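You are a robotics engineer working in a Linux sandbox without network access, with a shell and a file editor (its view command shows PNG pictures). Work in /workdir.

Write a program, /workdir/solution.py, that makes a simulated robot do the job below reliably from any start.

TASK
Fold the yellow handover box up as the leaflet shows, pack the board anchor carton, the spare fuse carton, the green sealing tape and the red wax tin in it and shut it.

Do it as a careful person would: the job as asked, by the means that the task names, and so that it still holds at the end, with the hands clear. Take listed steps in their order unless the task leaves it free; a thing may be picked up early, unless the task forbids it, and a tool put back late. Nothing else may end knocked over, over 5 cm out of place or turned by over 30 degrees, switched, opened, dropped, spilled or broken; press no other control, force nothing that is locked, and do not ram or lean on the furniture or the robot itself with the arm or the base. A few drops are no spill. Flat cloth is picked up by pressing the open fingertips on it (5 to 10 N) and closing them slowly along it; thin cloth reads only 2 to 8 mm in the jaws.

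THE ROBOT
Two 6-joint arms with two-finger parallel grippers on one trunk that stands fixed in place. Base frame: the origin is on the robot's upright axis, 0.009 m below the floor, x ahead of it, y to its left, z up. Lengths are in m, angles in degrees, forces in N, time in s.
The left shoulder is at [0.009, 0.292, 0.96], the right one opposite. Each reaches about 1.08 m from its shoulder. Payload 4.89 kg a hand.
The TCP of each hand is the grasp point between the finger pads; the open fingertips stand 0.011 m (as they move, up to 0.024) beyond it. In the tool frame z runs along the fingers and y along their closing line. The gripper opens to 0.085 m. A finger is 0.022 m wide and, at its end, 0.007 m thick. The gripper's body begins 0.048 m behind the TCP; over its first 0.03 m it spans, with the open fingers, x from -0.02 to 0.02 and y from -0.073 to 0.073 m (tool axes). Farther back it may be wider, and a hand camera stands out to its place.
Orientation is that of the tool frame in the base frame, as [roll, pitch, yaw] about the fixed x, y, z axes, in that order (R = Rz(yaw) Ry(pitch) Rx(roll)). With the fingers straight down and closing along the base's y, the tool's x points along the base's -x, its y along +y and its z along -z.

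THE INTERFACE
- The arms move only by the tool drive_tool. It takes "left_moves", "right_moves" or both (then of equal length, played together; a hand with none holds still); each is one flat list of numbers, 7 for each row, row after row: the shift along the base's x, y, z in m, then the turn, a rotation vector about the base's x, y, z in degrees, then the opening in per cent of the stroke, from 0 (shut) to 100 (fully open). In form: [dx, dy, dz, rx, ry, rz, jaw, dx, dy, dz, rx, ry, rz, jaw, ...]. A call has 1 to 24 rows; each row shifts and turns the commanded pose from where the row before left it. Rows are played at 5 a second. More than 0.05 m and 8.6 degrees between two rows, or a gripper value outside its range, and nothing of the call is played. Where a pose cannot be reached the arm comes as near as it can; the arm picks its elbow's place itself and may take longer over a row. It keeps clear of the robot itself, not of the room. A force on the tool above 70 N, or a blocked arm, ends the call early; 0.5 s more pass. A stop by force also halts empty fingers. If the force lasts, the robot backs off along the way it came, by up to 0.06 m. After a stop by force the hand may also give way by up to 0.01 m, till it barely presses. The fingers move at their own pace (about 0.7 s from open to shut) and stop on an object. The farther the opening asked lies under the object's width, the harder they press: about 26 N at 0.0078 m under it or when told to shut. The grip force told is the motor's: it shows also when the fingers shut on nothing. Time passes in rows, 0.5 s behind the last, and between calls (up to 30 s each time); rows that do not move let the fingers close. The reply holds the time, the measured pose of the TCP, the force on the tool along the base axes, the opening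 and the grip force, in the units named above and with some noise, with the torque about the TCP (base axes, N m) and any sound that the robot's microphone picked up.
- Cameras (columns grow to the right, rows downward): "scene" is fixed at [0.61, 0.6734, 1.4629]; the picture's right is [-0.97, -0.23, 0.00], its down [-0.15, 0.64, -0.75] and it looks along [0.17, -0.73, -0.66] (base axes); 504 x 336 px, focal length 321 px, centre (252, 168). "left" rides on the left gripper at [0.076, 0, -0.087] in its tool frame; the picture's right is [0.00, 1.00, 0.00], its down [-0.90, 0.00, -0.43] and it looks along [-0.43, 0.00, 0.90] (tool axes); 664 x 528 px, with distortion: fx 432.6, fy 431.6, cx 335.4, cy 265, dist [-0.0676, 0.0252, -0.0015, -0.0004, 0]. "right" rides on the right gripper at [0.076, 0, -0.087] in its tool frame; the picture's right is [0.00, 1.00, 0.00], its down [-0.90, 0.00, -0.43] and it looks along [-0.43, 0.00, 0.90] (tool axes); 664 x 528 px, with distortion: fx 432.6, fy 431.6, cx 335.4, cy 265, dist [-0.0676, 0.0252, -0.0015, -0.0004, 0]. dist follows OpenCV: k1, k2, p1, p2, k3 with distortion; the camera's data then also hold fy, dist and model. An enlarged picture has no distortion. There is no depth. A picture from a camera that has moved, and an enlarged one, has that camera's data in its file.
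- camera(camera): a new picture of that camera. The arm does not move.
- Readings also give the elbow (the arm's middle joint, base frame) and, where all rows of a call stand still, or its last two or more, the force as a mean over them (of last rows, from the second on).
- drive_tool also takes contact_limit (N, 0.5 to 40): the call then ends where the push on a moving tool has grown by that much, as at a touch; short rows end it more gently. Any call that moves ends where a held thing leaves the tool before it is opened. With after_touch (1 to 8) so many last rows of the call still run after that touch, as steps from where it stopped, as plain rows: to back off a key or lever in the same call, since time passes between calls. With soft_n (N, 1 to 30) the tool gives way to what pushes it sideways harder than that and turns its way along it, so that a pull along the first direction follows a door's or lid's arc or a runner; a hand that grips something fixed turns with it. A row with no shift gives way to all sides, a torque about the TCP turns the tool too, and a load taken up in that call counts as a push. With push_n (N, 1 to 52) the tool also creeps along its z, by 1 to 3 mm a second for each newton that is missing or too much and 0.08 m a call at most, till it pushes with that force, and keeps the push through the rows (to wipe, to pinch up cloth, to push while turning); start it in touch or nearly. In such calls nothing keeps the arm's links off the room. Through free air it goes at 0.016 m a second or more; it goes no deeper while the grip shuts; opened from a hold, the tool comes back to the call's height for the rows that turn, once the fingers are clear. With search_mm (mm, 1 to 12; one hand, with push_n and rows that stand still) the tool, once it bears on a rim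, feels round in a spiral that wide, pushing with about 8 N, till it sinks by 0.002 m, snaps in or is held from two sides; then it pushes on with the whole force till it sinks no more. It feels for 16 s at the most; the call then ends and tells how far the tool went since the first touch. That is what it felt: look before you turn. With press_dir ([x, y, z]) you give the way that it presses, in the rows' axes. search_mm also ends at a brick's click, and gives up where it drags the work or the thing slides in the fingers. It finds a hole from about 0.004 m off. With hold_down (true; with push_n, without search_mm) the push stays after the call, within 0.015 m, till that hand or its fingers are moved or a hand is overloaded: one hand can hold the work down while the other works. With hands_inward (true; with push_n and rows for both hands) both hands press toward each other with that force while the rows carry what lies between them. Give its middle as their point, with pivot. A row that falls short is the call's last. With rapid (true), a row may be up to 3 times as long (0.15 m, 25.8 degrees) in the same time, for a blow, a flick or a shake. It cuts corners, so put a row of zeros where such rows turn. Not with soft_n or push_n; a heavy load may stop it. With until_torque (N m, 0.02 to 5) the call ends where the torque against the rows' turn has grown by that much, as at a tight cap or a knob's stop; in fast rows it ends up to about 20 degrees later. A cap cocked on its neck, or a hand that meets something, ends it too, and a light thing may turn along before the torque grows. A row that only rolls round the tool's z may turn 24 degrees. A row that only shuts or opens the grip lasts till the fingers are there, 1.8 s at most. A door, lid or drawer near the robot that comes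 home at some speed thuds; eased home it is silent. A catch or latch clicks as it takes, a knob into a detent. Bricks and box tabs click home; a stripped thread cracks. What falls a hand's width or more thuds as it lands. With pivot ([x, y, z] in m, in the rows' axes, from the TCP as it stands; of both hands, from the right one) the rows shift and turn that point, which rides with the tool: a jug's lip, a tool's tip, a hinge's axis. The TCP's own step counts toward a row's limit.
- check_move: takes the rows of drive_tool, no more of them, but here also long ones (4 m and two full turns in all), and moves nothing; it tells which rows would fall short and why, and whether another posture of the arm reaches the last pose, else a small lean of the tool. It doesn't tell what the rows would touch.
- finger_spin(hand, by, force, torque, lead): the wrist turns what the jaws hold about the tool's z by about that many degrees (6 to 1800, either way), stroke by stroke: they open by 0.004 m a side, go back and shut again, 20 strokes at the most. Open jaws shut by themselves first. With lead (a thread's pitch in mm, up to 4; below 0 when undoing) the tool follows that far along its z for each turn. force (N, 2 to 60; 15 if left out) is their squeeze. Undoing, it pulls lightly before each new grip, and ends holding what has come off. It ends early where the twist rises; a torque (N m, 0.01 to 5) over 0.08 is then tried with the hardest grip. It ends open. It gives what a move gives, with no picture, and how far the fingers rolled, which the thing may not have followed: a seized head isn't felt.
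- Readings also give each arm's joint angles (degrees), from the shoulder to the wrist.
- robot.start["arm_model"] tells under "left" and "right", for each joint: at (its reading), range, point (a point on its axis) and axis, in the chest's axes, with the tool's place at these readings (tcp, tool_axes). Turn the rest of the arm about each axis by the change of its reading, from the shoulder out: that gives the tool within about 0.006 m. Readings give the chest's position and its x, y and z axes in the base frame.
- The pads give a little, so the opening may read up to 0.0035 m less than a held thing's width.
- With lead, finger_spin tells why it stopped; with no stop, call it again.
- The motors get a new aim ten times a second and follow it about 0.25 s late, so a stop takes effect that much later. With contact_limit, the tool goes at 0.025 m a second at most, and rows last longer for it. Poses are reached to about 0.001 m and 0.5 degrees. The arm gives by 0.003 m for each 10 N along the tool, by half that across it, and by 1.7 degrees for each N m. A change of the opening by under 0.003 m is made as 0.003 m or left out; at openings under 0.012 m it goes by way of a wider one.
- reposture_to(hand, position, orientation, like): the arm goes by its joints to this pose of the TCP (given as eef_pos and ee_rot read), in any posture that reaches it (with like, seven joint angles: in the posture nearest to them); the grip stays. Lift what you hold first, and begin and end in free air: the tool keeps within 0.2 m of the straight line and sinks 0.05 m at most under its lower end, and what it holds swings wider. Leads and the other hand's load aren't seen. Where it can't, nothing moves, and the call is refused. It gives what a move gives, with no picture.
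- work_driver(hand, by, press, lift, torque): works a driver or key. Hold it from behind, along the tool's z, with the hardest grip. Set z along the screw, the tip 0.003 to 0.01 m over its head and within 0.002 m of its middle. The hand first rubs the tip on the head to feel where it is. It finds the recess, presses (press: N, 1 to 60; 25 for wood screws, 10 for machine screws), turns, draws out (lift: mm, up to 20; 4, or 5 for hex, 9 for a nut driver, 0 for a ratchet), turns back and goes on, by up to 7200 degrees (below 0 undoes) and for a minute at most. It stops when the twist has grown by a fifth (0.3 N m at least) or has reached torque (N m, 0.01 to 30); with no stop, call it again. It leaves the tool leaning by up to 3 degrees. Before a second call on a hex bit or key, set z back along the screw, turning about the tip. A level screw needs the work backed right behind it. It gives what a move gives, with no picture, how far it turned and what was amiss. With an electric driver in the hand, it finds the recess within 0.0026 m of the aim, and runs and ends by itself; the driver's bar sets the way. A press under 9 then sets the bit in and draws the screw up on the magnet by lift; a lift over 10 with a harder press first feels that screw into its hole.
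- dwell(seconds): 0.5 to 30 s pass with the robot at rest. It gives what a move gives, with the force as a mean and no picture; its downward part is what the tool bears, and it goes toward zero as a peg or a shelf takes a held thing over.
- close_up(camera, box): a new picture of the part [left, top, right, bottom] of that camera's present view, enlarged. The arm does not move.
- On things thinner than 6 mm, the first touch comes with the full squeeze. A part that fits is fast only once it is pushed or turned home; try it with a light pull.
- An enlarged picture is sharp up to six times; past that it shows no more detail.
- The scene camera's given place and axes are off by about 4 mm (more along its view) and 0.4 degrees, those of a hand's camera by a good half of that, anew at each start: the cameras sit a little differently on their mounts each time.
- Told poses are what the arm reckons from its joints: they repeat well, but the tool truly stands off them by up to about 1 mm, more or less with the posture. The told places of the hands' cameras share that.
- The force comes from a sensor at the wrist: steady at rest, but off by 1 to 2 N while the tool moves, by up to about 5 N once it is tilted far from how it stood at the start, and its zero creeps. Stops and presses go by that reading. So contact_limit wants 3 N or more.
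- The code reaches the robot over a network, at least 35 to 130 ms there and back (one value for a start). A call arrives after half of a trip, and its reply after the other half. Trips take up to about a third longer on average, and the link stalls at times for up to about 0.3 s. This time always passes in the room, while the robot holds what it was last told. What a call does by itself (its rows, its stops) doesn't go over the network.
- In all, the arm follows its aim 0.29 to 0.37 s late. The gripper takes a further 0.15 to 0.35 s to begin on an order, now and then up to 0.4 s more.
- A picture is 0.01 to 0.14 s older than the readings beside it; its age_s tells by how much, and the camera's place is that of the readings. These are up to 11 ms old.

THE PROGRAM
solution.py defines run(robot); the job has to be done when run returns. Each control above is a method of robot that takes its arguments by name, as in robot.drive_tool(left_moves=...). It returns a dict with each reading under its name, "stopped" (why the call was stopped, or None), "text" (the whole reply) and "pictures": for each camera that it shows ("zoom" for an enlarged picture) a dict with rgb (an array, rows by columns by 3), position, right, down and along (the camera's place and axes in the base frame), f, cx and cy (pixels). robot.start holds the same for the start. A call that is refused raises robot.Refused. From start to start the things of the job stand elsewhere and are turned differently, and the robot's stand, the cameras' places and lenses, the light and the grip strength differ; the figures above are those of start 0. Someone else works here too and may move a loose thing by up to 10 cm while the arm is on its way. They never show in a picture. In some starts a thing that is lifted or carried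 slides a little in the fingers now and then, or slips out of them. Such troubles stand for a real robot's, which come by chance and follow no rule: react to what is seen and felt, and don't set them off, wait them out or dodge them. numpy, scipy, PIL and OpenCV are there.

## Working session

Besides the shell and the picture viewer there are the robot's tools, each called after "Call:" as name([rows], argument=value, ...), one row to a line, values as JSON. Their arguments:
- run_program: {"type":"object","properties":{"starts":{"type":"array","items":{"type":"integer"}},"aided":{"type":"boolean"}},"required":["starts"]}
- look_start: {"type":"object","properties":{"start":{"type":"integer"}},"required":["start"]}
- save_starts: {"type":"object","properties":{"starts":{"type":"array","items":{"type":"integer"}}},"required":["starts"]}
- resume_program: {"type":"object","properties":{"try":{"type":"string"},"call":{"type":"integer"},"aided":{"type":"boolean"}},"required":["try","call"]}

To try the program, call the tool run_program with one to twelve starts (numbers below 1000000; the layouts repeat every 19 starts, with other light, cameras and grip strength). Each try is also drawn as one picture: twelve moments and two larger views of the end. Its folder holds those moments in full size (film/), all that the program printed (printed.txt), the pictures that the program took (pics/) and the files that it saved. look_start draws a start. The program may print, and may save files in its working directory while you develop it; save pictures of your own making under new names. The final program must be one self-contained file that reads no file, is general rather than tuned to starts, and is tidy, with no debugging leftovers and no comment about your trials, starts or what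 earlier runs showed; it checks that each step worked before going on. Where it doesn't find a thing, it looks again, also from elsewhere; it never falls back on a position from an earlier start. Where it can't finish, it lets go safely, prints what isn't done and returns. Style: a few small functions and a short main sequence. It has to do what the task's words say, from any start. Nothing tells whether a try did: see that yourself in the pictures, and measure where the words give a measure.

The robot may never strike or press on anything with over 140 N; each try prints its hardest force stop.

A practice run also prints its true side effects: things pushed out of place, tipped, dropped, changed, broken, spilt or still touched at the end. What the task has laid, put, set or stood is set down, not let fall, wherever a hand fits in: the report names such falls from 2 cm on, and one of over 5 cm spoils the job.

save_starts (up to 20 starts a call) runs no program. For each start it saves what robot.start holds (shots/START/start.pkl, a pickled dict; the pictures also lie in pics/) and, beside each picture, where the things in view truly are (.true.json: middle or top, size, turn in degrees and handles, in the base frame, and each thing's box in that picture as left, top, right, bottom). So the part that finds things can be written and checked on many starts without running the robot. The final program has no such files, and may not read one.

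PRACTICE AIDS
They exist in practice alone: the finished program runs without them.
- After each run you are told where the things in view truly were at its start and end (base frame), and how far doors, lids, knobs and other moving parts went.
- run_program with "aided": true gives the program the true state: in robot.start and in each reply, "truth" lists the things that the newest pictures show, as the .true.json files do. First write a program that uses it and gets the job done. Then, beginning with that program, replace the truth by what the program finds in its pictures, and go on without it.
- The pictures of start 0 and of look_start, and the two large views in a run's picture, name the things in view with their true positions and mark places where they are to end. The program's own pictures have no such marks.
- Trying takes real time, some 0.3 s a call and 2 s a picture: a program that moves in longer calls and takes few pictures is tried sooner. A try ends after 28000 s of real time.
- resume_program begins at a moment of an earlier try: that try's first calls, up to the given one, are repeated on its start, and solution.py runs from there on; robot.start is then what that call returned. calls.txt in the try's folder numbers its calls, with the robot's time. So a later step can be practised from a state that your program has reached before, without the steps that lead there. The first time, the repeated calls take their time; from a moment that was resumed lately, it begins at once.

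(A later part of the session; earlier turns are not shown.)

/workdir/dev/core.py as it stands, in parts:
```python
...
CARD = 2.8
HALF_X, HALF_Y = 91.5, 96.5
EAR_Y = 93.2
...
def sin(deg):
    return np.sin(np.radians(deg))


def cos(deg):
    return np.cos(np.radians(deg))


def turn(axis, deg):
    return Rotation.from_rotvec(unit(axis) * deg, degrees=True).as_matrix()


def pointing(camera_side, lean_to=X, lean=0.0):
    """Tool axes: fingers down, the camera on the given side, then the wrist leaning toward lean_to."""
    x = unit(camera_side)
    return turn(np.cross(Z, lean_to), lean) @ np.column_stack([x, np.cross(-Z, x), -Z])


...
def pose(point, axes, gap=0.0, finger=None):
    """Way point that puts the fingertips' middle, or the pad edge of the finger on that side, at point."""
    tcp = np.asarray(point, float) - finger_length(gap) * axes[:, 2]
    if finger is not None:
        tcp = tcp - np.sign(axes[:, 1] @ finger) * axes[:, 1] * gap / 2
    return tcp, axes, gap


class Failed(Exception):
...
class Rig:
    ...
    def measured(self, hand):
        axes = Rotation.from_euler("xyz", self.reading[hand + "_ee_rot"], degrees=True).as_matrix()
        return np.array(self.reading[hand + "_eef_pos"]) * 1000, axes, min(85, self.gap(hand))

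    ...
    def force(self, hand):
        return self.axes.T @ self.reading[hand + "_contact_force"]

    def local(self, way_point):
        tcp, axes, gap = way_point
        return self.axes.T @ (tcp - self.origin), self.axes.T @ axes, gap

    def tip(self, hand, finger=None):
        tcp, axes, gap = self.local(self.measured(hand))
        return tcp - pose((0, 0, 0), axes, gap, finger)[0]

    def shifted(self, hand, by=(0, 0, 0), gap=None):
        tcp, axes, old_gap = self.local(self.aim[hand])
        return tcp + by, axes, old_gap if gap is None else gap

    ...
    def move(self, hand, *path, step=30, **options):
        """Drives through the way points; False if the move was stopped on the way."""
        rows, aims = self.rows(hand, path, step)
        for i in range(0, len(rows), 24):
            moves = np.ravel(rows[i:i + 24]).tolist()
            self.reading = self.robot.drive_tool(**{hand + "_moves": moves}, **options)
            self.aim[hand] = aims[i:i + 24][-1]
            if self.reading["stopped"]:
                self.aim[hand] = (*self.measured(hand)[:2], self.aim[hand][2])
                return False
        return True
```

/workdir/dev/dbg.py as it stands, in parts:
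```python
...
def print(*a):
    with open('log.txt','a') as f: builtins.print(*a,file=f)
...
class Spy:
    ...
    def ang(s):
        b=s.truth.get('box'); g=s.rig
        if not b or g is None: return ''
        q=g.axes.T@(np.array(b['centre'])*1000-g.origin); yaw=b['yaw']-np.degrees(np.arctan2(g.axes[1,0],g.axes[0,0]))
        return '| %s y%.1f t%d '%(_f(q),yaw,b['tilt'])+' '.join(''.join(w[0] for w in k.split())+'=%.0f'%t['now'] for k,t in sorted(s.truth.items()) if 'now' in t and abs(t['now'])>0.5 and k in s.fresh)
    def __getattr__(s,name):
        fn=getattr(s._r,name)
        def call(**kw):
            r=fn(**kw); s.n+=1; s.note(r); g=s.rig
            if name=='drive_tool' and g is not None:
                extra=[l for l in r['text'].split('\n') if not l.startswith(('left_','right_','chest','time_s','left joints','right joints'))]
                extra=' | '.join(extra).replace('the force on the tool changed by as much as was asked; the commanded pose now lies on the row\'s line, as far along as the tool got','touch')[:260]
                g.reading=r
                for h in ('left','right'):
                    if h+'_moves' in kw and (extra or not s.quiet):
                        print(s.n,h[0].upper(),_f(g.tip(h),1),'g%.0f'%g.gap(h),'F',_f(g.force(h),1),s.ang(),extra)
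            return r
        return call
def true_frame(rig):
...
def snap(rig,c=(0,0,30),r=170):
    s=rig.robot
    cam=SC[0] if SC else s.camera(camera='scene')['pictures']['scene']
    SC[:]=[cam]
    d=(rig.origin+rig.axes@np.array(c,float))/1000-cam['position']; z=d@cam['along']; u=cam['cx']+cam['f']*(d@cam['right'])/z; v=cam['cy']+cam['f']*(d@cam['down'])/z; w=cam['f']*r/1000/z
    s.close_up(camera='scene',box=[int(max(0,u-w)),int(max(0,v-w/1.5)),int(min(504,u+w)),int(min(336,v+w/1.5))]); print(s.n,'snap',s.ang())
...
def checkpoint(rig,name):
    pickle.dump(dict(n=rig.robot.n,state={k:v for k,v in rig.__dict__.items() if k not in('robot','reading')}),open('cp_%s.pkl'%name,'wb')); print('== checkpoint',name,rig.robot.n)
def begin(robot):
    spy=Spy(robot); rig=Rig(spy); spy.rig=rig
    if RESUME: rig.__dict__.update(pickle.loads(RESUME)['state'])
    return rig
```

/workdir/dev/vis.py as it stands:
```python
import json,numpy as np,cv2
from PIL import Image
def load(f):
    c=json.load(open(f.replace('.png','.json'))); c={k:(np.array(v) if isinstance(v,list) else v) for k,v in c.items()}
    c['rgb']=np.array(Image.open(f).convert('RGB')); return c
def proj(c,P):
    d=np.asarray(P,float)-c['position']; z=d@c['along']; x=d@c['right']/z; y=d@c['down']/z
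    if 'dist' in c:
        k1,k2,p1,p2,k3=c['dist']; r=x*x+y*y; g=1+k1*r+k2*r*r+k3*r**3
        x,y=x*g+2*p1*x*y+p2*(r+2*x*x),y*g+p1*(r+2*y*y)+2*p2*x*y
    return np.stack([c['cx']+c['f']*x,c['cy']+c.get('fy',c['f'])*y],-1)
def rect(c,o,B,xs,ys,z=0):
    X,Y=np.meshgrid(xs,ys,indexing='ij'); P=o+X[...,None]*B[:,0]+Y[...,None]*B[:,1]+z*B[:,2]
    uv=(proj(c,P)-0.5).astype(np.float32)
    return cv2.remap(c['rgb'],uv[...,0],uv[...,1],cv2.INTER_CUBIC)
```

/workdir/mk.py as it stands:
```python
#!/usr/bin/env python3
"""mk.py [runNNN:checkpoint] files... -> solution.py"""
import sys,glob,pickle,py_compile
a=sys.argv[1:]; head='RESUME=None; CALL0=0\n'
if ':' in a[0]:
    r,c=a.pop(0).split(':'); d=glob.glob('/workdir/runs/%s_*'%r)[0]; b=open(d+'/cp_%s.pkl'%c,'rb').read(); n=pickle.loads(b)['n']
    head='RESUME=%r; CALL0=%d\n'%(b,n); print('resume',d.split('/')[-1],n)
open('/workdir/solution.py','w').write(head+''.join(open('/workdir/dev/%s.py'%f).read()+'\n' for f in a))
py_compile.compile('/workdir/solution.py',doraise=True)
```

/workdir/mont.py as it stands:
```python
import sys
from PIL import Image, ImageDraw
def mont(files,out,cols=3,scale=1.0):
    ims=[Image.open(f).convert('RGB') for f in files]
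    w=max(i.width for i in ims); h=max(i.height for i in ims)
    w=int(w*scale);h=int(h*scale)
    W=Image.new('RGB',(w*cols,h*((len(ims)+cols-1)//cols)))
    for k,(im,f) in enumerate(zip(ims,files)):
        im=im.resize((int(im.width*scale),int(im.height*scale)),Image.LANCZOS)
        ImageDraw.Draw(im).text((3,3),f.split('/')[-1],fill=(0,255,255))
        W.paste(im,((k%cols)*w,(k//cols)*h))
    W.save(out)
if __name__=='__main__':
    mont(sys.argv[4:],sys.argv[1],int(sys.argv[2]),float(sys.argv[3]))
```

```bash
cd /workdir && ./lg
```

```text
3 snap | -0,0,1 y0.0 t0 
4 R -0.4,-49.8,16.5 g0 F -1.9,-1.2,2.4 | -0,0,1 y0.0 t0  
5 R -0.4,-49.9,9.9 g0 F -2.2,0.1,4.7 | -0,0,1 y0.0 t0  stopped in row 6 (right hand): touch
6 R -0.4,-50.0,9.6 g0 F -5.2,-0.1,14.9 | -0,0,1 y0.0 t0  
7 R -0.4,-50.3,9.5 g0 F -8.3,-1.6,31.8 | -0,0,1 y0.0 t0  
8 R -0.4,-50.3,9.5 g0 F -6.8,-1.0,38.0 | -0,0,1 y0.0 t0  
9 R -0.4,-50.3,9.5 g0 F -5.1,-1.8,39.7 | -0,0,1 y0.0 t0  
10 R -0.4,-50.3,9.4 g0 F 0.1,0.4,40.6 | -0,0,1 y0.0 t0  
11 L -118.1,59.4,8.3 g85 F -0.5,0.1,0.7 | -0,0,1 y0.0 t0  
holder [1.73648178e-02 9.84807753e-02 4.06000000e+01]
12 L -117.0,59.3,4.2 g85 F 0.1,-0.3,2.4 | -0,0,1 y0.0 t0  stopped in row 5 (left hand): touch
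holder [-2.29978747  0.20242926  5.3       ]
13 R 0.1,-49.4,14.9 g0 F -1.8,-0.1,2.7 | -0,0,1 y0.0 t0  
14 R -0.2,-49.4,9.9 g0 F -1.2,-0.3,3.6 | -0,0,1 y0.0 t0  stopped in row 6 (right hand): touch
15 R -0.3,-49.4,9.6 g0 F -5.0,-1.2,16.1 | -0,0,1 y0.0 t0  
16 R -0.1,-49.8,9.4 g0 F -8.4,-2.7,30.8 | -0,0,1 y0.0 t0  
17 R -0.1,-49.8,9.4 g0 F -4.2,0.5,38.9 | -0,0,1 y0.0 t0  
18 R -0.1,-49.8,9.4 g0 F -4.4,0.3,41.1 | -0,0,1 y0.0 t0  
19 R -0.2,-49.8,9.3 g0 F -1.8,0.0,40.6 | -0,0,1 y0.0 t0  
20 L -109.3,45.3,9.5 g85 F -0.0,-0.1,1.0 | -0,0,1 y0.0 t0  
21 L -108.5,44.8,4.2 g86 F -0.1,-0.2,4.1 | -0,0,1 y0.0 t0  
22 L -101.9,45.1,4.5 g85 F -0.3,-0.0,1.5 | -0,0,1 y0.0 t0  
23 L -100.7,45.1,4.1 g85 F -5.6,0.9,2.4 | -0,0,1 y0.0 t0  
24 L -100.4,45.0,3.9 g86 F -10.5,1.9,1.4 | -0,0,1 y0.0 t0  
25 L -100.1,45.1,10.2 g86 F -9.7,1.1,-0.9 | 1,-0,1 y0.0 t0 ls=7 
26 L -97.6,45.6,17.9 g86 F -10.5,2.8,-1.6 | 1,-0,1 y-1.0 t0 ls=15 
27 L -94.2,45.7,26.3 g86 F -10.6,0.1,-0.3 | 1,-0,1 y-1.0 t0 ls=25 
28 L -89.5,45.8,33.1 g86 F -13.2,2.5,3.2 | 1,-0,1 y-1.0 t0 ls=34 
29 L -83.7,45.5,40.5 g86 F -11.8,2.7,5.1 | 2,-0,1 y-1.0 t0 ls=44 
30 L -77.3,45.6,46.3 g86 F -11.5,1.2,7.7 | 2,-0,1 y-1.0 t0 ls=53 
31 L -80.6,45.9,58.4 g85 F 0.1,-0.5,0.3 | 2,-0,1 y-1.0 t0 ls=23 
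32 L -109.9,45.7,9.6 g85 F 0.2,0.2,0.8 | 2,-0,1 y-1.0 t0 ls=23 
33 L -14.0,45.4,25.4 g86 F -10.2,0.1,22.5 | 2,-0,1 y-1.0 t0 lbe=-25 lfe=-25 ls=147 
34 L -109.7,46.0,81.1 g85 F 0.2,0.2,-0.2 | 2,-0,1 y-1.0 t0 lbe=-14 lfe=-15 ls=76 
35 snap | 2,-0,1 y-1.0 t0 lbe=-14 lfe=-15 ls=76
36 L 108.4,46.2,9.9 g85 F -0.1,0.3,1.2 | 2,-0,1 y-1.0 t0 lfe=-15 ls=76 
37 L 108.3,45.4,4.1 g85 F 0.4,1.2,3.1 | 2,-0,1 y-1.0 t0 lfe=-15 ls=76 
38 L 101.9,45.9,6.5 g85 F 2.3,0.5,3.0 | 2,-0,1 y-1.0 t0 lfe=-15 ls=76 
39 L 98.6,45.7,6.5 g85 F 3.4,-0.4,4.4 | 2,-0,1 y-1.0 t0 lfe=-15 ls=76 
40 L 96.2,45.8,6.4 g85 F 2.5,0.4,4.7 | 2,-0,1 y-1.0 t0 lfe=-15 ls=76 
41 L 93.0,45.8,6.4 g85 F 3.2,-0.9,4.5 | 2,-0,1 y-1.0 t0 lfe=-15 ls=76 
42 L 89.2,45.5,6.5 g85 F 0.7,0.4,4.1 | 2,-0,1 y-1.0 t0 lfe=-15 ls=76 
43 L 87.0,45.8,6.6 g85 F 2.9,-0.1,4.0 | 2,-0,1 y-1.0 t0 lfe=-15 ls=76 
44 L 84.8,45.9,11.1 g85 F -0.1,0.1,-0.1 | 2,-0,1 y-1.0 t0 lfe=-15 ls=76 
45 L 107.3,45.9,10.4 g85 F 0.4,-0.2,1.0 | 2,-0,1 y-1.0 t0 lfe=-15 ls=76 
46 L 107.8,45.9,4.1 g85 F -0.1,0.5,2.4 | 2,-0,1 y-1.0 t0 lfe=-15 ls=76 
47 L 103.4,46.2,6.0 g85 F 6.5,0.8,-0.4 | 2,-0,1 y-1.0 t0 lfe=-15 ls=76 rs=2 
48 L 101.5,46.9,6.1 g86 F 11.3,1.2,0.6 | -0,-1,1 y0.0 t0 lfe=-15 ls=76 rs=2 
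49 L 100.5,46.9,13.2 g86 F 9.0,0.9,-1.8 | -0,-1,1 y0.0 t0 lfe=-15 ls=76 rs=9 
50 L 97.7,47.3,22.1 g86 F 10.2,2.2,-1.4 | -0,-1,1 y0.0 t0 lfe=-15 ls=76 rs=19 
51 L 93.8,47.1,30.1 g86 F 11.8,2.3,0.7 | -0,-1,1 y0.0 t0 lfe=-15 ls=76 rs=29 
52 L 88.8,47.4,36.8 g86 F 9.6,2.4,1.9 | -0,-1,1 y0.0 t0 lfe=-15 ls=76 rs=38 
53 L 82.6,47.2,43.2 g86 F 9.1,2.7,3.7 | -0,-1,1 y0.0 t0 lbe=-14 lfe=-15 ls=76 rs=48 
54 L 75.8,47.2,48.3 g86 F 9.1,2.3,6.8 | -0,-1,1 y0.0 t0 lbe=-14 lfe=-15 ls=76 rs=57 
55 L 80.1,45.8,58.8 g85 F -0.0,0.3,0.4 | -0,-1,1 y0.0 t0 lbe=-14 lfe=-15 ls=76 rs=26 
56 L 108.8,45.3,10.6 g85 F 0.3,0.0,0.7 | -0,-1,1 y0.0 t0 lfe=-15 ls=76 rs=26 
57 L 16.4,46.1,23.7 g86 F 11.9,1.3,20.6 | -0,-1,1 y0.0 t0 lbe=-14 lfe=-15 ls=76 rbe=-28 rfe=-28 rs=148 
58 L 109.4,45.8,82.2 g85 F 0.6,-0.3,0.2 | -0,-1,1 y0.0 t0 lbe=-14 lfe=-15 ls=76 rbe=-19 rfe=-19 rs=77 
59 snap | -0,-1,1 y0.0 t0 lbe=-14 lfe=-15 ls=76 rbe=-19 rfe=-19 rs=77
== checkpoint sides 59
60 snap | 0,-0,1 y0.0 t0 lbe=-14 lfe=-15 ls=76 rbe=-19 rfe=-19 rs=77
61 L 140.3,122.5,65.8 g0 F 0.5,0.8,1.1 | 0,-0,1 y0.0 t0 lfe=-15 ls=76 rbe=-19 rfe=-19 rs=77 
62 L 140.7,122.6,16.4 g0 F 0.8,0.5,0.7 | 0,-0,1 y0.0 t0 lfe=-15 ls=76 rbe=-19 rfe=-19 rs=77 
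63 L 101.6,119.8,16.5 g70 F 0.5,1.0,0.5 | 0,-0,1 y0.0 t0 lfe=-15 ls=76 rbe=65 rfe=-19 rs=79 
64 L 94.7,89.9,21.9 g70 F 0.6,1.9,0.2 | 0,-0,1 y0.0 t0 lfe=-15 ls=76 rbe=110 rfe=-19 rs=76 
65 L 98.2,62.8,21.1 g66 F 0.5,1.6,0.3 | 0,-0,1 y0.0 t0 lfe=-15 ls=76 rbe=142 rfe=-19 rs=76 
66 L 90.2,62.7,20.3 g40 F 0.2,0.8,0.0 | 0,-0,1 y0.0 t0 lfe=-15 ls=76 rbe=146 rfe=-19 rs=76 
67 L 89.7,62.8,19.8 g23 F 0.7,-0.4,0.2 | 0,-0,1 y0.0 t0 lfe=-15 ls=76 rbe=158 rfe=-19 rs=81 
68 L 96.9,119.5,22.9 g71 F 0.7,0.5,-0.3 | 0,-0,1 y0.0 t0 lfe=-15 ls=76 rbe=83 rfe=-19 rs=76 
69 L 97.0,119.5,90.1 g71 F 0.2,0.8,-0.5 | 0,-0,1 y0.0 t0 lfe=-15 ls=76 rbe=83 rfe=-19 rs=76 
70 snap | 0,-0,1 y0.0 t0 lfe=-15 ls=76 rbe=83 rfe=-19 rs=76
71 snap | 0,-0,1 y0.0 t0 lfe=-15 ls=76 rbe=83 rfe=-19 rs=76
72 L -139.3,122.3,15.3 g0 F 1.1,0.5,0.5 | 0,-0,1 y0.0 t0 lbe=-14 lfe=-15 ls=76 rfe=-19 rs=76 
73 L -100.9,119.6,15.7 g70 F 1.6,0.8,0.2 | 0,-0,1 y0.0 t0 lbe=66 lfe=-15 ls=78 rfe=-19 rs=76 
74 L -93.4,89.5,21.7 g71 F 1.3,1.0,0.4 | 0,-0,1 y0.0 t0 lbe=110 lfe=-15 ls=75 rfe=-19 rs=76 
75 L -96.7,62.5,19.6 g63 F 1.1,0.5,0.1 | 0,-0,1 y0.0 t0 lbe=143 lfe=-15 ls=73 rbe=83 rfe=-19 rs=76 
76 L -88.7,62.3,20.2 g40 F 0.5,1.0,-0.2 | 0,-0,1 y0.0 t0 lbe=145 lfe=-14 ls=73 rbe=83 rfe=-19 rs=76 
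77 L -88.6,62.0,20.1 g16 F 0.7,0.5,-0.5 | 0,-0,1 y0.0 t0 lbe=164 lfe=-14 ls=85 rbe=83 rfe=-19 rs=76 
78 L -95.4,119.2,21.8 g70 F 1.3,-0.0,0.1 | 0,-0,1 y0.0 t0 lbe=85 lfe=-14 ls=73 rfe=-19 rs=76 
79 L -95.5,119.4,90.3 g70 F 0.8,0.8,-0.2 | 0,-0,1 y0.0 t0 lbe=85 lfe=-14 ls=73 rfe=-19 rs=76 
80 snap | 0,-0,1 y0.0 t0 lbe=85 lfe=-14 ls=73 rfe=-19 rs=76
== checkpoint backears 80
```

```bash
cd /workdir && ls runs/015_start7/pics/*.png | tail -3; python3 mont.py tmp/m.png 2 1 $(ls runs/015_start7/pics/*zoom*.png | tail -2)
```

```text
runs/015_start7/pics/087_zoom.png
runs/015_start7/pics/088_zoom.png
runs/015_start7/pics/099_zoom.png
```

View /workdir/tmp/m.png

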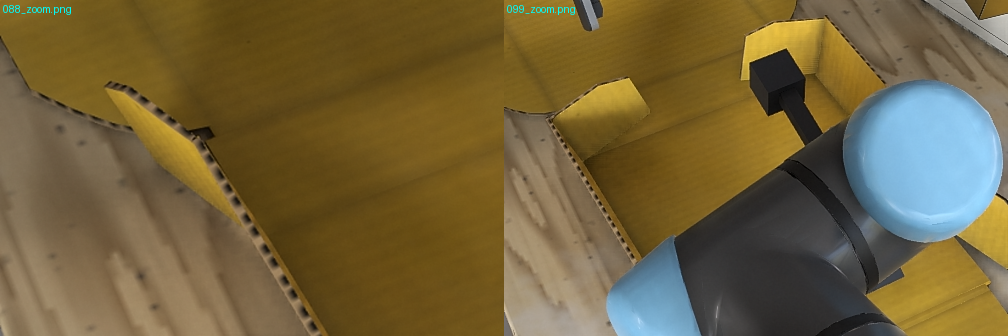

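```bash
cd /workdir && cat > dev/fold.py <<'EOF'

def hold_down(rig, hand, point, axes, force=40):
    """Presses the shut fingers on the card at point."""
    spot = np.array([*point, CARD + 5])
    rig.move(hand, pose(spot + 110 * Z, axes), pose(spot + 8 * Z, axes))
    free = rig.force(hand)
    if rig.move(hand, pose(spot - 10 * Z, axes), step=2, contact_limit=4):
        raise Failed("the card is not under the holding hand")
    for share in (0.4, 0.8, 1, 1):
        excess = rig.force(hand) - free - share * force * Z
        rig.move(hand, rig.shifted(hand, excess * (0.3, 0.3, 0.5)), step=4)


def let_go(rig, hand):
    rig.move(hand, rig.shifted(hand, 20 * Z), step=8)
    rig.move(hand, rig.shifted(hand, 100 * Z))


def stand_by(rig, hand):
    rig.move(hand, pose((-40, 230 if hand == "left" else -230, 150), pointing(-X), 85))


def swing(hinge, out, radius, angle, behind=0.0):
    """The point of a panel that is folded up by angle about its hinge; behind is the way off its outer side."""
    return hinge + radius * (cos(angle) * out + sin(angle) * Z) + behind * (sin(angle) * out - cos(angle) * Z)


def pry_up(rig, hand, axes, hinge, out, edge, facing, to=60, press=10):
    """Lifts a flat panel by pressing one pad against a point of its edge and going along that point's arc."""
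    def at(gap, angle=0, up=0.0):
        point = hinge + turn(np.cross(out, Z), angle) @ (edge - hinge + gap * facing)
        return pose(point + (up - CARD / 2) * Z, axes, 85, facing)

    for attempt in range(3):
        rig.move(hand, at(7, up=70), at(7, up=5))
        free = rig.force(hand)
        rig.move(hand, at(7, up=-2.5), step=3)
        level = rig.tip(hand, facing)[2]
        rig.move(hand, at(7, up=level - 2), at(-5, up=level - 2), step=3)
        found = rig.tip(hand, facing) - edge
        gap = found @ facing - press * 0.45
        rig.move(hand, at(gap, up=level - 1))
        for angle in np.linspace(0, to, 7)[1:]:
            rig.move(hand, at(gap, angle - to / 12, level - 0.5), at(gap, angle, level - 0.5), step=3)
            pressure = (rig.force(hand) - free) @ turn(np.cross(out, Z), angle) @ facing
            if pressure < 2:
                break
            gap -= np.clip((press - pressure) * 0.25, -1.5, 1.5)
        else:
            rig.move(hand, at(10, to), step=4)
            return
        press += 2
    raise Failed("a panel could not be lifted")


def bend_over(rig, hand, axes, hinge, out, width, to):
    """Pushes a half raised panel over to that angle and lets it spring back slowly."""
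    def at(angle):
        if angle < 95:
            point = swing(hinge, out, width, angle, CARD / 2) + 12 * axes[:, 2]
        else:
            point = swing(hinge, out, width - 12, angle, CARD / 2)
        return pose(point, axes, 85, out)

    outside = hinge + (width + 8) * out
    rig.move(hand, pose(outside + width * Z, axes, 85, out), pose(outside + 4 * Z, axes, 85, out))
    rig.move(hand, *[at(a) for a in np.linspace(20, to, 20)], step=12)
    rig.move(hand, *[at(a) for a in np.linspace(to, 45, 12)], pose(outside + 75 * Z, axes, 85, out))


def fold_panel(rig, hand, camera_side, hinge, out, width, to):
    axes = pointing(camera_side, out, 6)
    hinge = np.array([*hinge, CARD / 2])
    pry_up(rig, hand, axes, hinge, out, hinge + width * out, out)
    bend_over(rig, hand, axes, hinge, out, width, to)


def fold_ear(rig, hand, side, end, lean, squeeze):
    """Sweeps an ear round its hinge with one finger, then pinches it against its side wall."""
    axes = pointing(-end * Y, end * Y, lean)

    def at(inward, beyond, gap, z=16):
        return pose((side * (HALF_X - inward), end * (EAR_Y + beyond), z), axes, gap, -side * X)

    rig.move(hand, at(-48, 28, 0, 90), at(-48, 28, 0))
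    rig.move(hand, at(20, 28, 0), at(25, 25, 70), at(32, 10, 70, 22), at(32, -5, 70, 22), at(26, -32, 64, 20), step=10)
    rig.move(hand, at(22, -32, 40, 20), *[at(squeeze / 2, -32, squeeze, 20)] * 4, step=4)
    rig.move(hand, at(26, -32, 64, 20), at(32, 0, 70, 22), at(30, 30, 70, 22), step=10)
    rig.move(hand, at(30, 30, 70, 90))


def front_point(wall, roll, reach, behind=0.0):
    top = swing(np.array([0, -HALF_Y, CARD / 2]), -Y, 53.1, wall)
    return swing(swing(top, -Y, 6.7, wall + roll / 2), -Y, reach, wall + roll, behind)
EOF
cat > dev/x3.py <<'EOF'
def run(robot):
    rig=begin(robot)
    stand_by(rig,'left'); let_go(rig,'right'); stand_by(rig,'right'); snap(rig); true_frame(rig)
    hold_down(rig,'left',(0,20),pointing(-X,Y,40))
    for s in (1,-1):
        fold_ear(rig,'right',s,-1,30,14); snap(rig)
    checkpoint(rig,'ears')
    true_frame(rig)
    H=np.array([0,-HALF_Y,CARD/2])
    snap(rig,(0,-140,20),100)
    pry_up(rig,'right',pointing(Y,-X,15),H,-Y,np.array([-85,-188,CARD/2]),-X,to=38,press=7)
    rig.move('right',rig.shifted('right',40*Z)); stand_by(rig,'right'); snap(rig,(0,-140,20),100)
    checkpoint(rig,'pried')
EOF
./mk.py 015:backears core fold dbg x3
```

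```text
resume 015_start7 80
```

Call:
resume_program(try="015_start7", call=80, aided=true)

```text
start 7: the program crashed; ended at 214 s after 44 calls; force stops 0; side effects: spares is still touched; picture: runs/016_start7/film.png
truly, at the start (base frame, m): yellow handover box middle [0.736, 0.188, 0.739], turned 10.0 degrees; board anchor carton middle [0.86, -0.182, 0.76], turned -172.0 degrees; yellow handover box inside top [0.735, 0.189, 0.741], turned 10.0 degrees; spare fuse carton middle [0.942, -0.078, 0.76], turned -166.0 degrees; green sealing tape middle [0.844, -0.097, 0.759], turned -169.0 degrees; red wax tin middle [0.958, -0.163, 0.76], turned -169.0 degrees; yellow handover box lid middle [0.695, 0.426, 0.739], turned to 0.0 degrees (shut 90.0, open 0.0); yellow handover box back wall middle [0.715, 0.309, 0.739], turned to -0.0 degrees (shut 90.0, open 0.0); yellow handover box left lid wing middle [0.588, 0.411, 0.739], turned to 0.0 degrees (shut 90.0, open 0.0); yellow handover box left back ear middle [0.599, 0.289, 0.739], turned to 0.0 degrees (shut 90.0, open 0.0); yellow handover box right lid wing middle [0.801, 0.447, 0.739], turned to 0.0 degrees (shut 90.0, open 0.0); yellow handover box lid flap middle [0.676, 0.537, 0.739], turned to 0.0 degrees (shut 90.0, open 0.0); yellow handover box right back ear middle [0.831, 0.328, 0.739], turned to 0.0 degrees (shut 90.0, open 0.0); yellow handover box left front ear middle [0.64, 0.047, 0.739], turned to -0.0 degrees (shut 90.0, open 0.0); yellow handover box left side middle [0.619, 0.168, 0.739], turned to 0.0 degrees (shut 90.0, open 0.0); yellow handover box inner wall middle [0.766, 0.008, 0.739], turned to -0.0 degrees (shut 90.0, open 0.0)
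truly, at the end (base frame, m): yellow handover box middle [0.733, 0.186, 0.739], turned 10.0 degrees; board anchor carton middle [0.86, -0.182, 0.76], turned -172.0 degrees; yellow handover box inside top [0.733, 0.188, 0.741], turned 10.0 degrees; spare fuse carton middle [0.942, -0.078, 0.76], turned -166.0 degrees; green sealing tape middle [0.844, -0.097, 0.759], turned -169.0 degrees; red wax tin middle [0.958, -0.163, 0.76], turned -169.0 degrees; yellow handover box back wall middle [0.713, 0.308, 0.739], turned to 0.0 degrees (shut 90.0, open 0.0); yellow handover box right back ear middle [0.785, 0.293, 0.772], turned to 83.3 degrees (shut 90.0, open 0.0); yellow handover box left back ear middle [0.647, 0.269, 0.773], turned to 85.1 degrees (shut 90.0, open 0.0); yellow handover box right side middle [0.83, 0.203, 0.765], turned to 76.5 degrees (shut 90.0, open 0.0); yellow handover box left side middle [0.636, 0.17, 0.765], turned to 73.4 degrees (shut 90.0, open 0.0); yellow handover box front wall middle [0.754, 0.065, 0.739], turned to 0.0 degrees (shut 90.0, open 0.0); yellow handover box left front ear middle [0.649, 0.049, 0.763], turned to -14.5 degrees (shut 90.0, open 0.0); yellow handover box right front ear middle [0.859, 0.085, 0.763], turned to -19.2 degrees (shut 90.0, open 0.0); yellow handover box wall top middle [0.759, 0.035, 0.739], turned to -0.0 degrees (shut 90.0, open 0.0); yellow handover box lid middle [0.693, 0.424, 0.739], turned to -0.0 degrees (shut 90.0, open 0.0)
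truly, parts that move: yellow handover box lid turns from 90 (shut) to 0 (open) degrees: 0 at the start, 0 to 0 on the way, -0 at the end; yellow handover box back wall turns from 90 (shut) to 0 (open) degrees: -0 at the start, -0 to -0 on the way, 0 at the end; yellow handover box left lid wing turns from 90 (shut) to 0 (open) degrees: 0 at the start, 0 to 0 on the way, 0 at the end; yellow handover box left back ear turns from 90 (shut) to 0 (open) degrees: 0 at the start, -25.1 to 164 on the way, 85.1 at the end; yellow handover box right lid wing turns from 90 (shut) to 0 (open) degrees: 0 at the start, 0 to 0 on the way, 0 at the end; yellow handover box lid flap turns from 90 (shut) to 0 (open) degrees: 0 at the start, 0 to 0 on the way, 0 at the end; yellow handover box right back ear turns from 90 (shut) to 0 (open) degrees: 0 at the start, -27.9 to 158 on the way, 83.3 at the end; yellow handover box left front ear turns from 90 (shut) to 0 (open) degrees: -0 at the start, -25.1 to -0 on the way, -14.5 at the end
Traceback (most recent call last):
  File "solution.py", line 268, in run
    pry_up(rig,'right',pointing(Y,-X,15),H,-Y,np.array([-85,-188,CARD/2]),-X,to=38,press=7)
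    ~~~~~~^^^^^^^^^^^^^^^^^^^^^^^^^^^^^^^^^^^^^^^^^^^^^^^^^^^^^^^^^^^^^^^^^^^^^^^^^^^^^^^^^
  File "solution.py", line 160, in pry_up
    raise Failed("a panel could not be lifted")
<run_path>.Failed: a panel could not be lifted
```

```bash
cd /workdir && ./lg
```

```text
82 L -39.8,231.2,149.4 g84 F 0.6,-0.6,0.9 | 0,-0,1 y0.0 t0 lbe=85 lfe=-14 ls=73 rfe=-19 rs=76 
83 R -3.4,-49.9,9.9 g0 F 0.1,-1.7,4.8 | -3,-0,1 y0.0 t0 lbe=85 lfe=-14 ls=73 rfe=-19 rs=76 
84 R -3.5,-49.6,108.6 g0 F -2.0,-0.2,2.4 | -3,-0,1 y0.0 t0 lbe=85 lfe=-14 ls=73 rfe=-19 rs=76 
85 R -39.2,-230.6,149.6 g85 F 0.4,0.5,-0.5 | -3,-0,1 y0.0 t0 lbe=85 lfe=-14 rbe=83 
87 snap | -3,-0,1 y0.0 t0 lbe=85 lfe=-14 rbe=83
88 L 1.0,21.5,14.4 g0 F 0.4,1.0,-0.4 | -0,-0,1 y0.0 t0 lbe=85 lfe=-14 ls=73 rbe=83 rfe=-19 rs=76 
89 L 0.9,21.5,5.4 g0 F 0.7,0.9,1.5 | -0,-0,1 y0.0 t0 lbe=85 lfe=-14 ls=73 rbe=83 rfe=-19 rs=76 stopped in row 8 (left hand): touch
90 L 0.7,21.7,4.8 g0 F -2.2,0.8,17.5 | -0,-0,1 y0.0 t0 lbe=85 lfe=-14 ls=73 rbe=83 rfe=-19 rs=76 
91 L 0.8,21.7,4.9 g0 F -2.2,0.8,33.5 | -0,-0,1 y0.0 t0 lbe=85 lfe=-14 ls=73 rbe=83 rfe=-19 rs=76 
92 L 0.7,21.6,5.0 g0 F -1.1,-0.9,40.2 | -0,-0,1 y0.0 t0 lbe=85 lfe=-14 ls=73 rbe=83 rfe=-19 rs=76 
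93 L 0.8,21.7,4.9 g0 F 0.4,0.3,39.7 | -0,-0,1 y0.0 t0 lbe=85 lfe=-14 ls=73 rbe=83 rfe=-19 rs=76 
94 R 108.1,-139.6,96.6 g6 F -2.0,0.4,1.6 | -0,-0,1 y0.0 t0 lbe=85 lfe=-14 ls=73 rbe=83 rfe=-19 rs=76 right hand out of reach, approached as far as the arm can: row 11 (row 11: joint 3 at its end (1 is at the shoulder); short by 0.019 m and 8.0 degrees)
95 R 66.3,-78.4,100.7 g63 F -1.5,-0.3,0.9 | -0,-0,1 y0.0 t0 lbe=85 lfe=-14 ls=73 rbe=83 rfe=-19 rs=76 
96 R 60.2,-79.4,100.6 g14 F -1.4,0.6,0.9 | -0,-0,1 y0.0 t0 lbe=85 lfe=-14 ls=73 rbe=83 rfe=-19 rs=76 
97 R 65.6,-140.5,103.4 g70 F -1.4,0.2,1.0 | -0,-0,1 y0.0 t0 lbe=85 lfe=-14 ls=73 rbe=83 rfe=-19 rs=76 
98 R 65.6,-141.1,171.0 g70 F -1.6,-0.0,0.8 | -0,-0,1 y0.0 t0 lbe=85 lfe=-14 ls=73 rbe=83 rfe=-19 rs=76 
99 snap | -0,-0,1 y0.0 t0 lbe=85 lfe=-14 ls=73 rbe=83 rfe=-19 rs=76
100 R -170.5,-139.6,96.6 g0 F -0.8,0.1,1.0 | -0,-0,1 y0.0 t0 lbe=85 lfe=-14 ls=73 rbe=83 rfe=-19 rs=76 
101 R -128.6,-79.1,100.6 g65 F -1.0,-0.5,1.4 | -0,-0,1 y0.0 t0 lbe=85 lfe=-14 ls=73 rbe=83 rfe=-19 rs=76 
102 R -122.0,-80.0,99.8 g14 F -1.1,-0.3,1.2 | -0,-0,1 y0.0 t0 lbe=85 lfe=-14 ls=73 rbe=83 rfe=-19 rs=76 
103 R -126.7,-140.7,102.2 g70 F -0.2,0.0,1.3 | -0,-0,1 y0.0 t0 lbe=85 lfe=-14 ls=73 rbe=83 rfe=-19 rs=76 
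104 R -127.2,-141.8,170.2 g70 F -1.8,0.3,0.7 | -0,-0,1 y0.0 t0 lbe=85 lfe=-14 ls=73 rbe=83 rfe=-19 rs=76 
105 snap | -0,-0,1 y0.0 t0 lbe=85 lfe=-14 ls=73 rbe=83 rfe=-19 rs=76
== checkpoint ears 105
106 snap | -0,-0,1 y0.0 t0 lbe=85 lfe=-14 ls=73 rbe=83 rfe=-19 rs=76
107 R -81.4,-205.5,96.8 g85 F 1.1,0.0,-0.9 | -0,-0,1 y0.0 t0 lbe=85 lfe=-14 ls=73 rbe=83 rfe=-19 rs=76 
108 R -80.9,-205.8,89.5 g85 F 0.2,0.3,-0.4 | -0,-0,1 y0.0 t0 lbe=85 lfe=-14 ls=73 rbe=83 rfe=-19 rs=76 
109 R -81.2,-205.6,158.8 g85 F 0.5,0.0,-1.0 | -0,-0,1 y0.0 t0 lbe=85 lfe=-14 ls=73 rbe=83 rfe=-19 rs=76 
110 R -68.8,-205.4,170.3 g85 F 0.8,-0.1,-0.4 | -0,-0,1 y0.0 t0 lbe=85 lfe=-14 ls=73 rbe=83 rfe=-19 rs=76 
111 R -95.2,-206.1,171.3 g85 F 1.0,0.1,-0.8 | -0,-0,1 y0.0 t0 lbe=85 lfe=-14 ls=73 rbe=83 rfe=-19 rs=76 
112 R -94.5,-205.9,182.0 g85 F 0.4,0.1,-0.7 | -0,-0,1 y0.0 t0 lbe=85 lfe=-14 ls=73 rbe=83 rfe=-19 rs=76 
113 R -80.5,-205.3,95.7 g85 F 1.4,-0.3,-0.4 | -0,-0,1 y0.0 t0 lbe=85 lfe=-14 ls=73 rbe=83 rfe=-19 rs=76 
114 R -80.5,-205.4,88.7 g85 F 1.2,-0.2,-0.5 | -0,-0,1 y0.0 t0 lbe=85 lfe=-14 ls=73 rbe=83 rfe=-19 rs=76 
115 R -80.4,-205.7,157.6 g85 F 1.0,-0.4,-0.9 | -0,-0,1 y0.0 t0 lbe=85 lfe=-14 ls=73 rbe=83 rfe=-19 rs=76 
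116 R -68.6,-205.6,169.3 g85 F 0.5,-0.3,-0.6 | -0,-0,1 y0.0 t0 lbe=85 lfe=-14 ls=73 rbe=83 rfe=-19 rs=76 
117 R -93.2,-205.9,169.9 g85 F 1.5,0.3,-0.7 | -0,-0,1 y0.0 t0 lbe=85 lfe=-14 ls=73 rbe=83 rfe=-19 rs=76 
118 R -93.9,-204.9,180.7 g85 F 1.0,0.2,-1.1 | -0,-0,1 y0.0 t0 lbe=85 lfe=-14 ls=73 rbe=83 rfe=-19 rs=76 
119 R -80.8,-205.5,94.8 g85 F 1.3,-0.8,-0.3 | -0,-0,1 y0.0 t0 lbe=85 lfe=-14 ls=73 rbe=83 rfe=-19 rs=76 
120 R -80.6,-205.9,87.8 g85 F 0.4,-0.7,-0.4 | -0,-0,1 y0.0 t0 lbe=85 lfe=-14 ls=73 rbe=83 rfe=-19 rs=76 
121 R -80.6,-205.7,160.0 g85 F 1.1,0.0,-1.3 | -0,-0,1 y0.0 t0 lbe=85 lfe=-14 ls=73 rbe=83 rfe=-19 rs=76 
122 R -68.2,-206.2,168.6 g85 F 0.0,-0.3,-0.6 | -0,-0,1 y0.0 t0 lbe=85 lfe=-14 ls=73 rbe=83 rfe=-19 rs=76 
123 R -92.2,-205.6,169.8 g85 F 0.9,0.6,-0.9 | -0,-0,1 y0.0 t0 lbe=85 lfe=-14 ls=73 rbe=83 rfe=-19 rs=76 
124 R -92.0,-205.6,180.4 g85 F 1.2,0.1,-1.4 | -0,-0,1 y0.0 t0 lbe=85 lfe=-14 ls=73 rbe=83 rfe=-19 rs=76 
```

```bash
cd /workdir && cat > tmp/top.py <<'EOF'
import sys; sys.path.insert(0,'dev')
from vis import *
ims=[]
for s in range(19):
    c=load(f'shots/{s}/pics/000_scene.png'); T={}
    for k in ('scene','left','right'):
        for t in json.load(open(f'shots/{s}/pics/000_{k}.true.json'))['things']: T[t['name']]=t
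    z=T['yellow handover box']['centre'][2]
    xs=np.arange(1.25,0.45,-0.004); ys=np.arange(0.9,-0.6,-0.004)
    im=rect(c,np.array([0,0,z]),np.eye(3),xs,ys).copy()
    P=lambda x,y:(int((0.9-y)/0.004),int((1.25-x)/0.004))
    for y,col in ((0.42,(0,255,0)),(-0.42,(255,0,0))): cv2.circle(im,P(0.06,y),int(0.925/0.004),col,1)
    cv2.putText(im,str(s),(3,14),0,0.5,(0,255,255),1); ims.append(im)
ims.append(ims[0]*0)
Image.fromarray(np.vstack([np.hstack(ims[i:i+4]) for i in range(0,20,4)])).save('tmp/m.png')
EOF
python3 tmp/top.py; python3 -c "
import pickle;d=pickle.load(open('shots/7/start.pkl','rb'));import pprint
for h in ('left','right'): print(d['arm_model'][h])"
```

```text
{'at': [-7.25, 14.15, 0.0, 92.16, 106.35, 90.02, -7.3], 'range': [[-170.0, 170.0], [-95.0, 112.0], [0.0, 0.0], [2.0, 164.0], [-66.0, 273.0], [-170.0, 170.0], [-175.0, 175.0]], 'point': [[0.06, 0.42, 0.0], [0.0774, 0.2831, 0.0], [0.0774, 0.2831, 0.0], [0.1639, 0.4262, 0.4121], [0.5371, 0.4737, 0.302], [0.5532, 0.3477, 0.302], [0.6525, 0.3603, 0.2021]], 'axis': [[0.0, 0.0, -1.0], [-0.1262, 0.992, 0.0], [0.0, 0.0, 0.0], [-0.1262, 0.992, 0.0], [0.1262, -0.992, 0.0], [0.992, 0.1262, 0.0007], [-0.0007, -0.0004, 1.0]], 'slides': [False, False, False, False, False, False, False], 'tcp': [0.6526, 0.3604, 0.06], 'tool_axes': [[-1.0, 0.0008, -0.0007], [0.0008, 1.0, 0.0004], [0.0007, 0.0004, -1.0]]}
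{'at': [10.73, 11.06, 0.0, 102.91, 114.05, 89.95, 10.84], 'range': [[-170.0, 170.0], [-95.0, 112.0], [0.0, 0.0], [2.0, 164.0], [-66.0, 273.0], [-170.0, 170.0], [-175.0, 175.0]], 'point': [[0.06, -0.42, 0.0], [0.0343, -0.2844, 0.0], [0.0343, -0.2844, 0.0], [0.1388, -0.3979, 0.4171], [0.4907, -0.3313, 0.2578], [0.4671, -0.2065, 0.2578], [0.5655, -0.1878, 0.158]], 'axis': [[0.0, 0.0, 1.0], [-0.1861, 0.9825, 0.0], [0.0, 0.0, 0.0], [-0.1861, 0.9825, 0.0], [0.1861, -0.9825, 0.0], [-0.9825, -0.1861, -0.0014], [0.0012, 0.001, -1.0]], 'slides': [False, False, False, False, False, False, False], 'tcp': [0.5657, -0.1876, 0.0159], 'tool_axes': [[-1.0, 0.0019, -0.0012], [0.0019, 1.0, 0.001], [0.0012, 0.001, -1.0]]}
```

View /workdir/tmp/m.png

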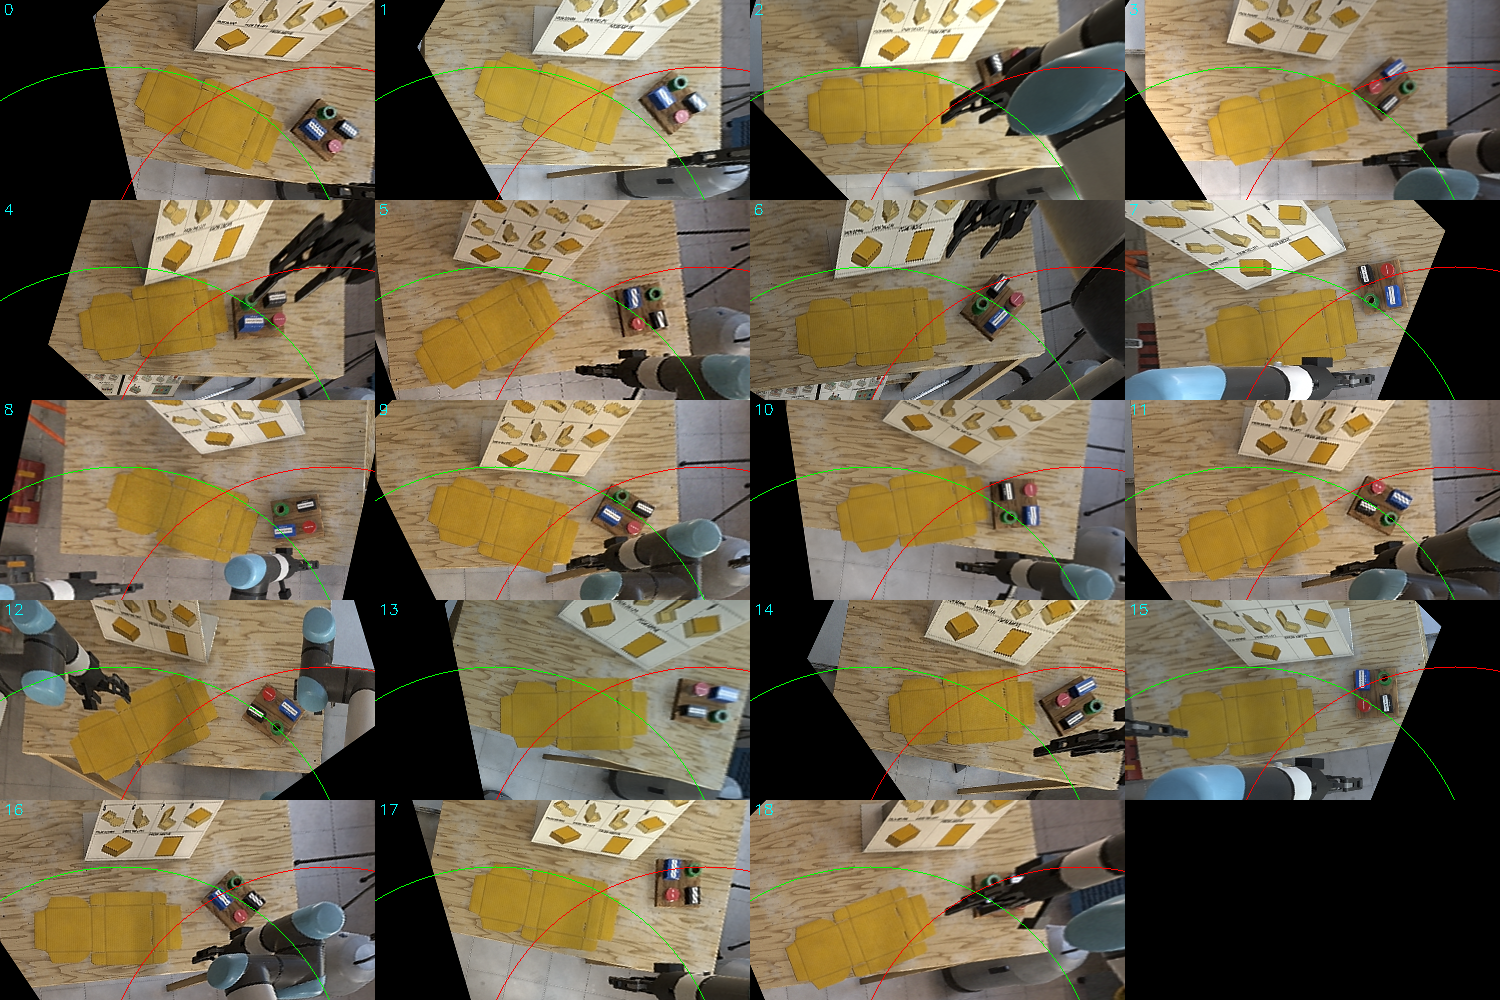

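```bash
cd /workdir && python3 - <<'EOF'
s=open('dev/core.py').read()
s=s.replace('''            if self.reading["stopped"]:
                self.aim[hand] = (*self.measured(hand)[:2], self.aim[hand][2])
                return False
''','''            short = "out of reach" in self.reading["text"]
            if self.reading["stopped"] or short:
                for each in self.aim if self.reading["stopped"] else [hand]:
                    self.aim[each] = (*self.measured(each)[:2], self.aim[each][2])
                if short or "contact_limit" not in options:
                    raise Failed(f"the {hand} hand could not follow its path")
                return False
''')
open('dev/core.py','w').write(s)
s=open('dev/fold.py').read()
s=s.replace('''    rig.move(hand, rig.shifted(hand, 20 * Z), step=8)
    rig.move(hand, rig.shifted(hand, 100 * Z))
''','''    tcp, axes, gap = rig.local(rig.measured(hand))
    rig.move(hand, (tcp + 2 * Z, axes, gap), step=8)
    rig.move(hand, (tcp + 110 * Z, axes, gap))
''')
s+='''

def lever_up(rig, hand, camera_side, hinge, out, width, tilt, force=42):
    """One finger presses beside the hinge, the other is shut on the panel's edge, then the hand tips over."""
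    inset = 80 - width
    foot = hinge - inset * out + CARD / 2 * Z

    def at(lean, gap, up=0.0):
        return pose(foot + (up + 4.5 * sin(lean)) * Z, pointing(camera_side, -out, lean), gap, -out)

    def span(lean):
        return inset * cos(lean) + np.sqrt(width ** 2 - (inset * sin(lean)) ** 2)

    rig.move(hand, at(0, 85, 80), at(0, 85, 4))
    free = rig.force(hand)
    rig.move(hand, at(0, 85, -10), step=4)
    rig.move(hand, rig.shifted(hand, (rig.force(hand) - free - force * Z) * (0.3, 0.3, 0.45)), step=4)
    rig.move(hand, *[rig.shifted(hand, 2 * Z, 70)] * 4)
    inset = rig.gap(hand) - width
    sink = rig.shifted(hand)[0] - at(0, span(0))[0]
    for lean in np.linspace(0, tilt, int(tilt / 7) + 1)[1:]:
        sink += (rig.force(hand) - free - force * Z) * 0.25
        tcp, axes, gap = at(lean, span(lean))
        rig.move(hand, (tcp + sink, axes, gap - 12), step=8)
        print('want',gap, rig.reading[hand+'_grip_force'])
    rig.move(hand, *[rig.shifted(hand, (0, 0, 0), gap + 6)] * 3)
    let_go(rig, hand)
'''
open('dev/fold.py','w').write(s)
s=open('dev/dbg.py').read()
s=s.replace("'g%.0f'%g.gap(h)","'g%.1f'%g.gap(h)")
s=s.replace("""' '.join(''.join(w[0] for w in k.split())+'=%.0f'%t['now'] for k,t in sorted(s.truth.items()) if 'now' in t and abs(t['now'])>0.5 and k in s.fresh)""","s.changed()")
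s=s.replace("    def __getattr__","""    def changed(s):
        old=s.__dict__.setdefault('old',{}); out=[]
        for k,t in sorted(s.truth.items()):
            if 'now' in t and k in s.fresh and abs(t['now']-old.get(k,0))>0.7: old[k]=t['now']; out.append(''.join(w[0] for w in k.split())+'=%.0f'%t['now'])
        return ' '.join(out)
    def __getattr__""")
open('dev/dbg.py','w').write(s)
EOF
cat > dev/x2.py <<'EOF'
def run(robot):
    rig=begin(robot); true_frame(rig); snap(rig,(0,200,0),250)
    H=lambda x,y: np.array([x,y,CARD/2])
    lever_up(rig,'left',Y,H(87,240),X,42,42); snap(rig,(0,200,0),250); true_frame(rig)
    lever_up(rig,'left',Y,H(-87,240),-X,42,42); snap(rig,(0,200,0),250); true_frame(rig)
    lever_up(rig,'left',-X,H(0,332.7),Y,43.3,42); snap(rig,(0,200,0),250); true_frame(rig)
    checkpoint(rig,'lev')
EOF
./mk.py core fold dbg x2
```

```text
(no output)
```

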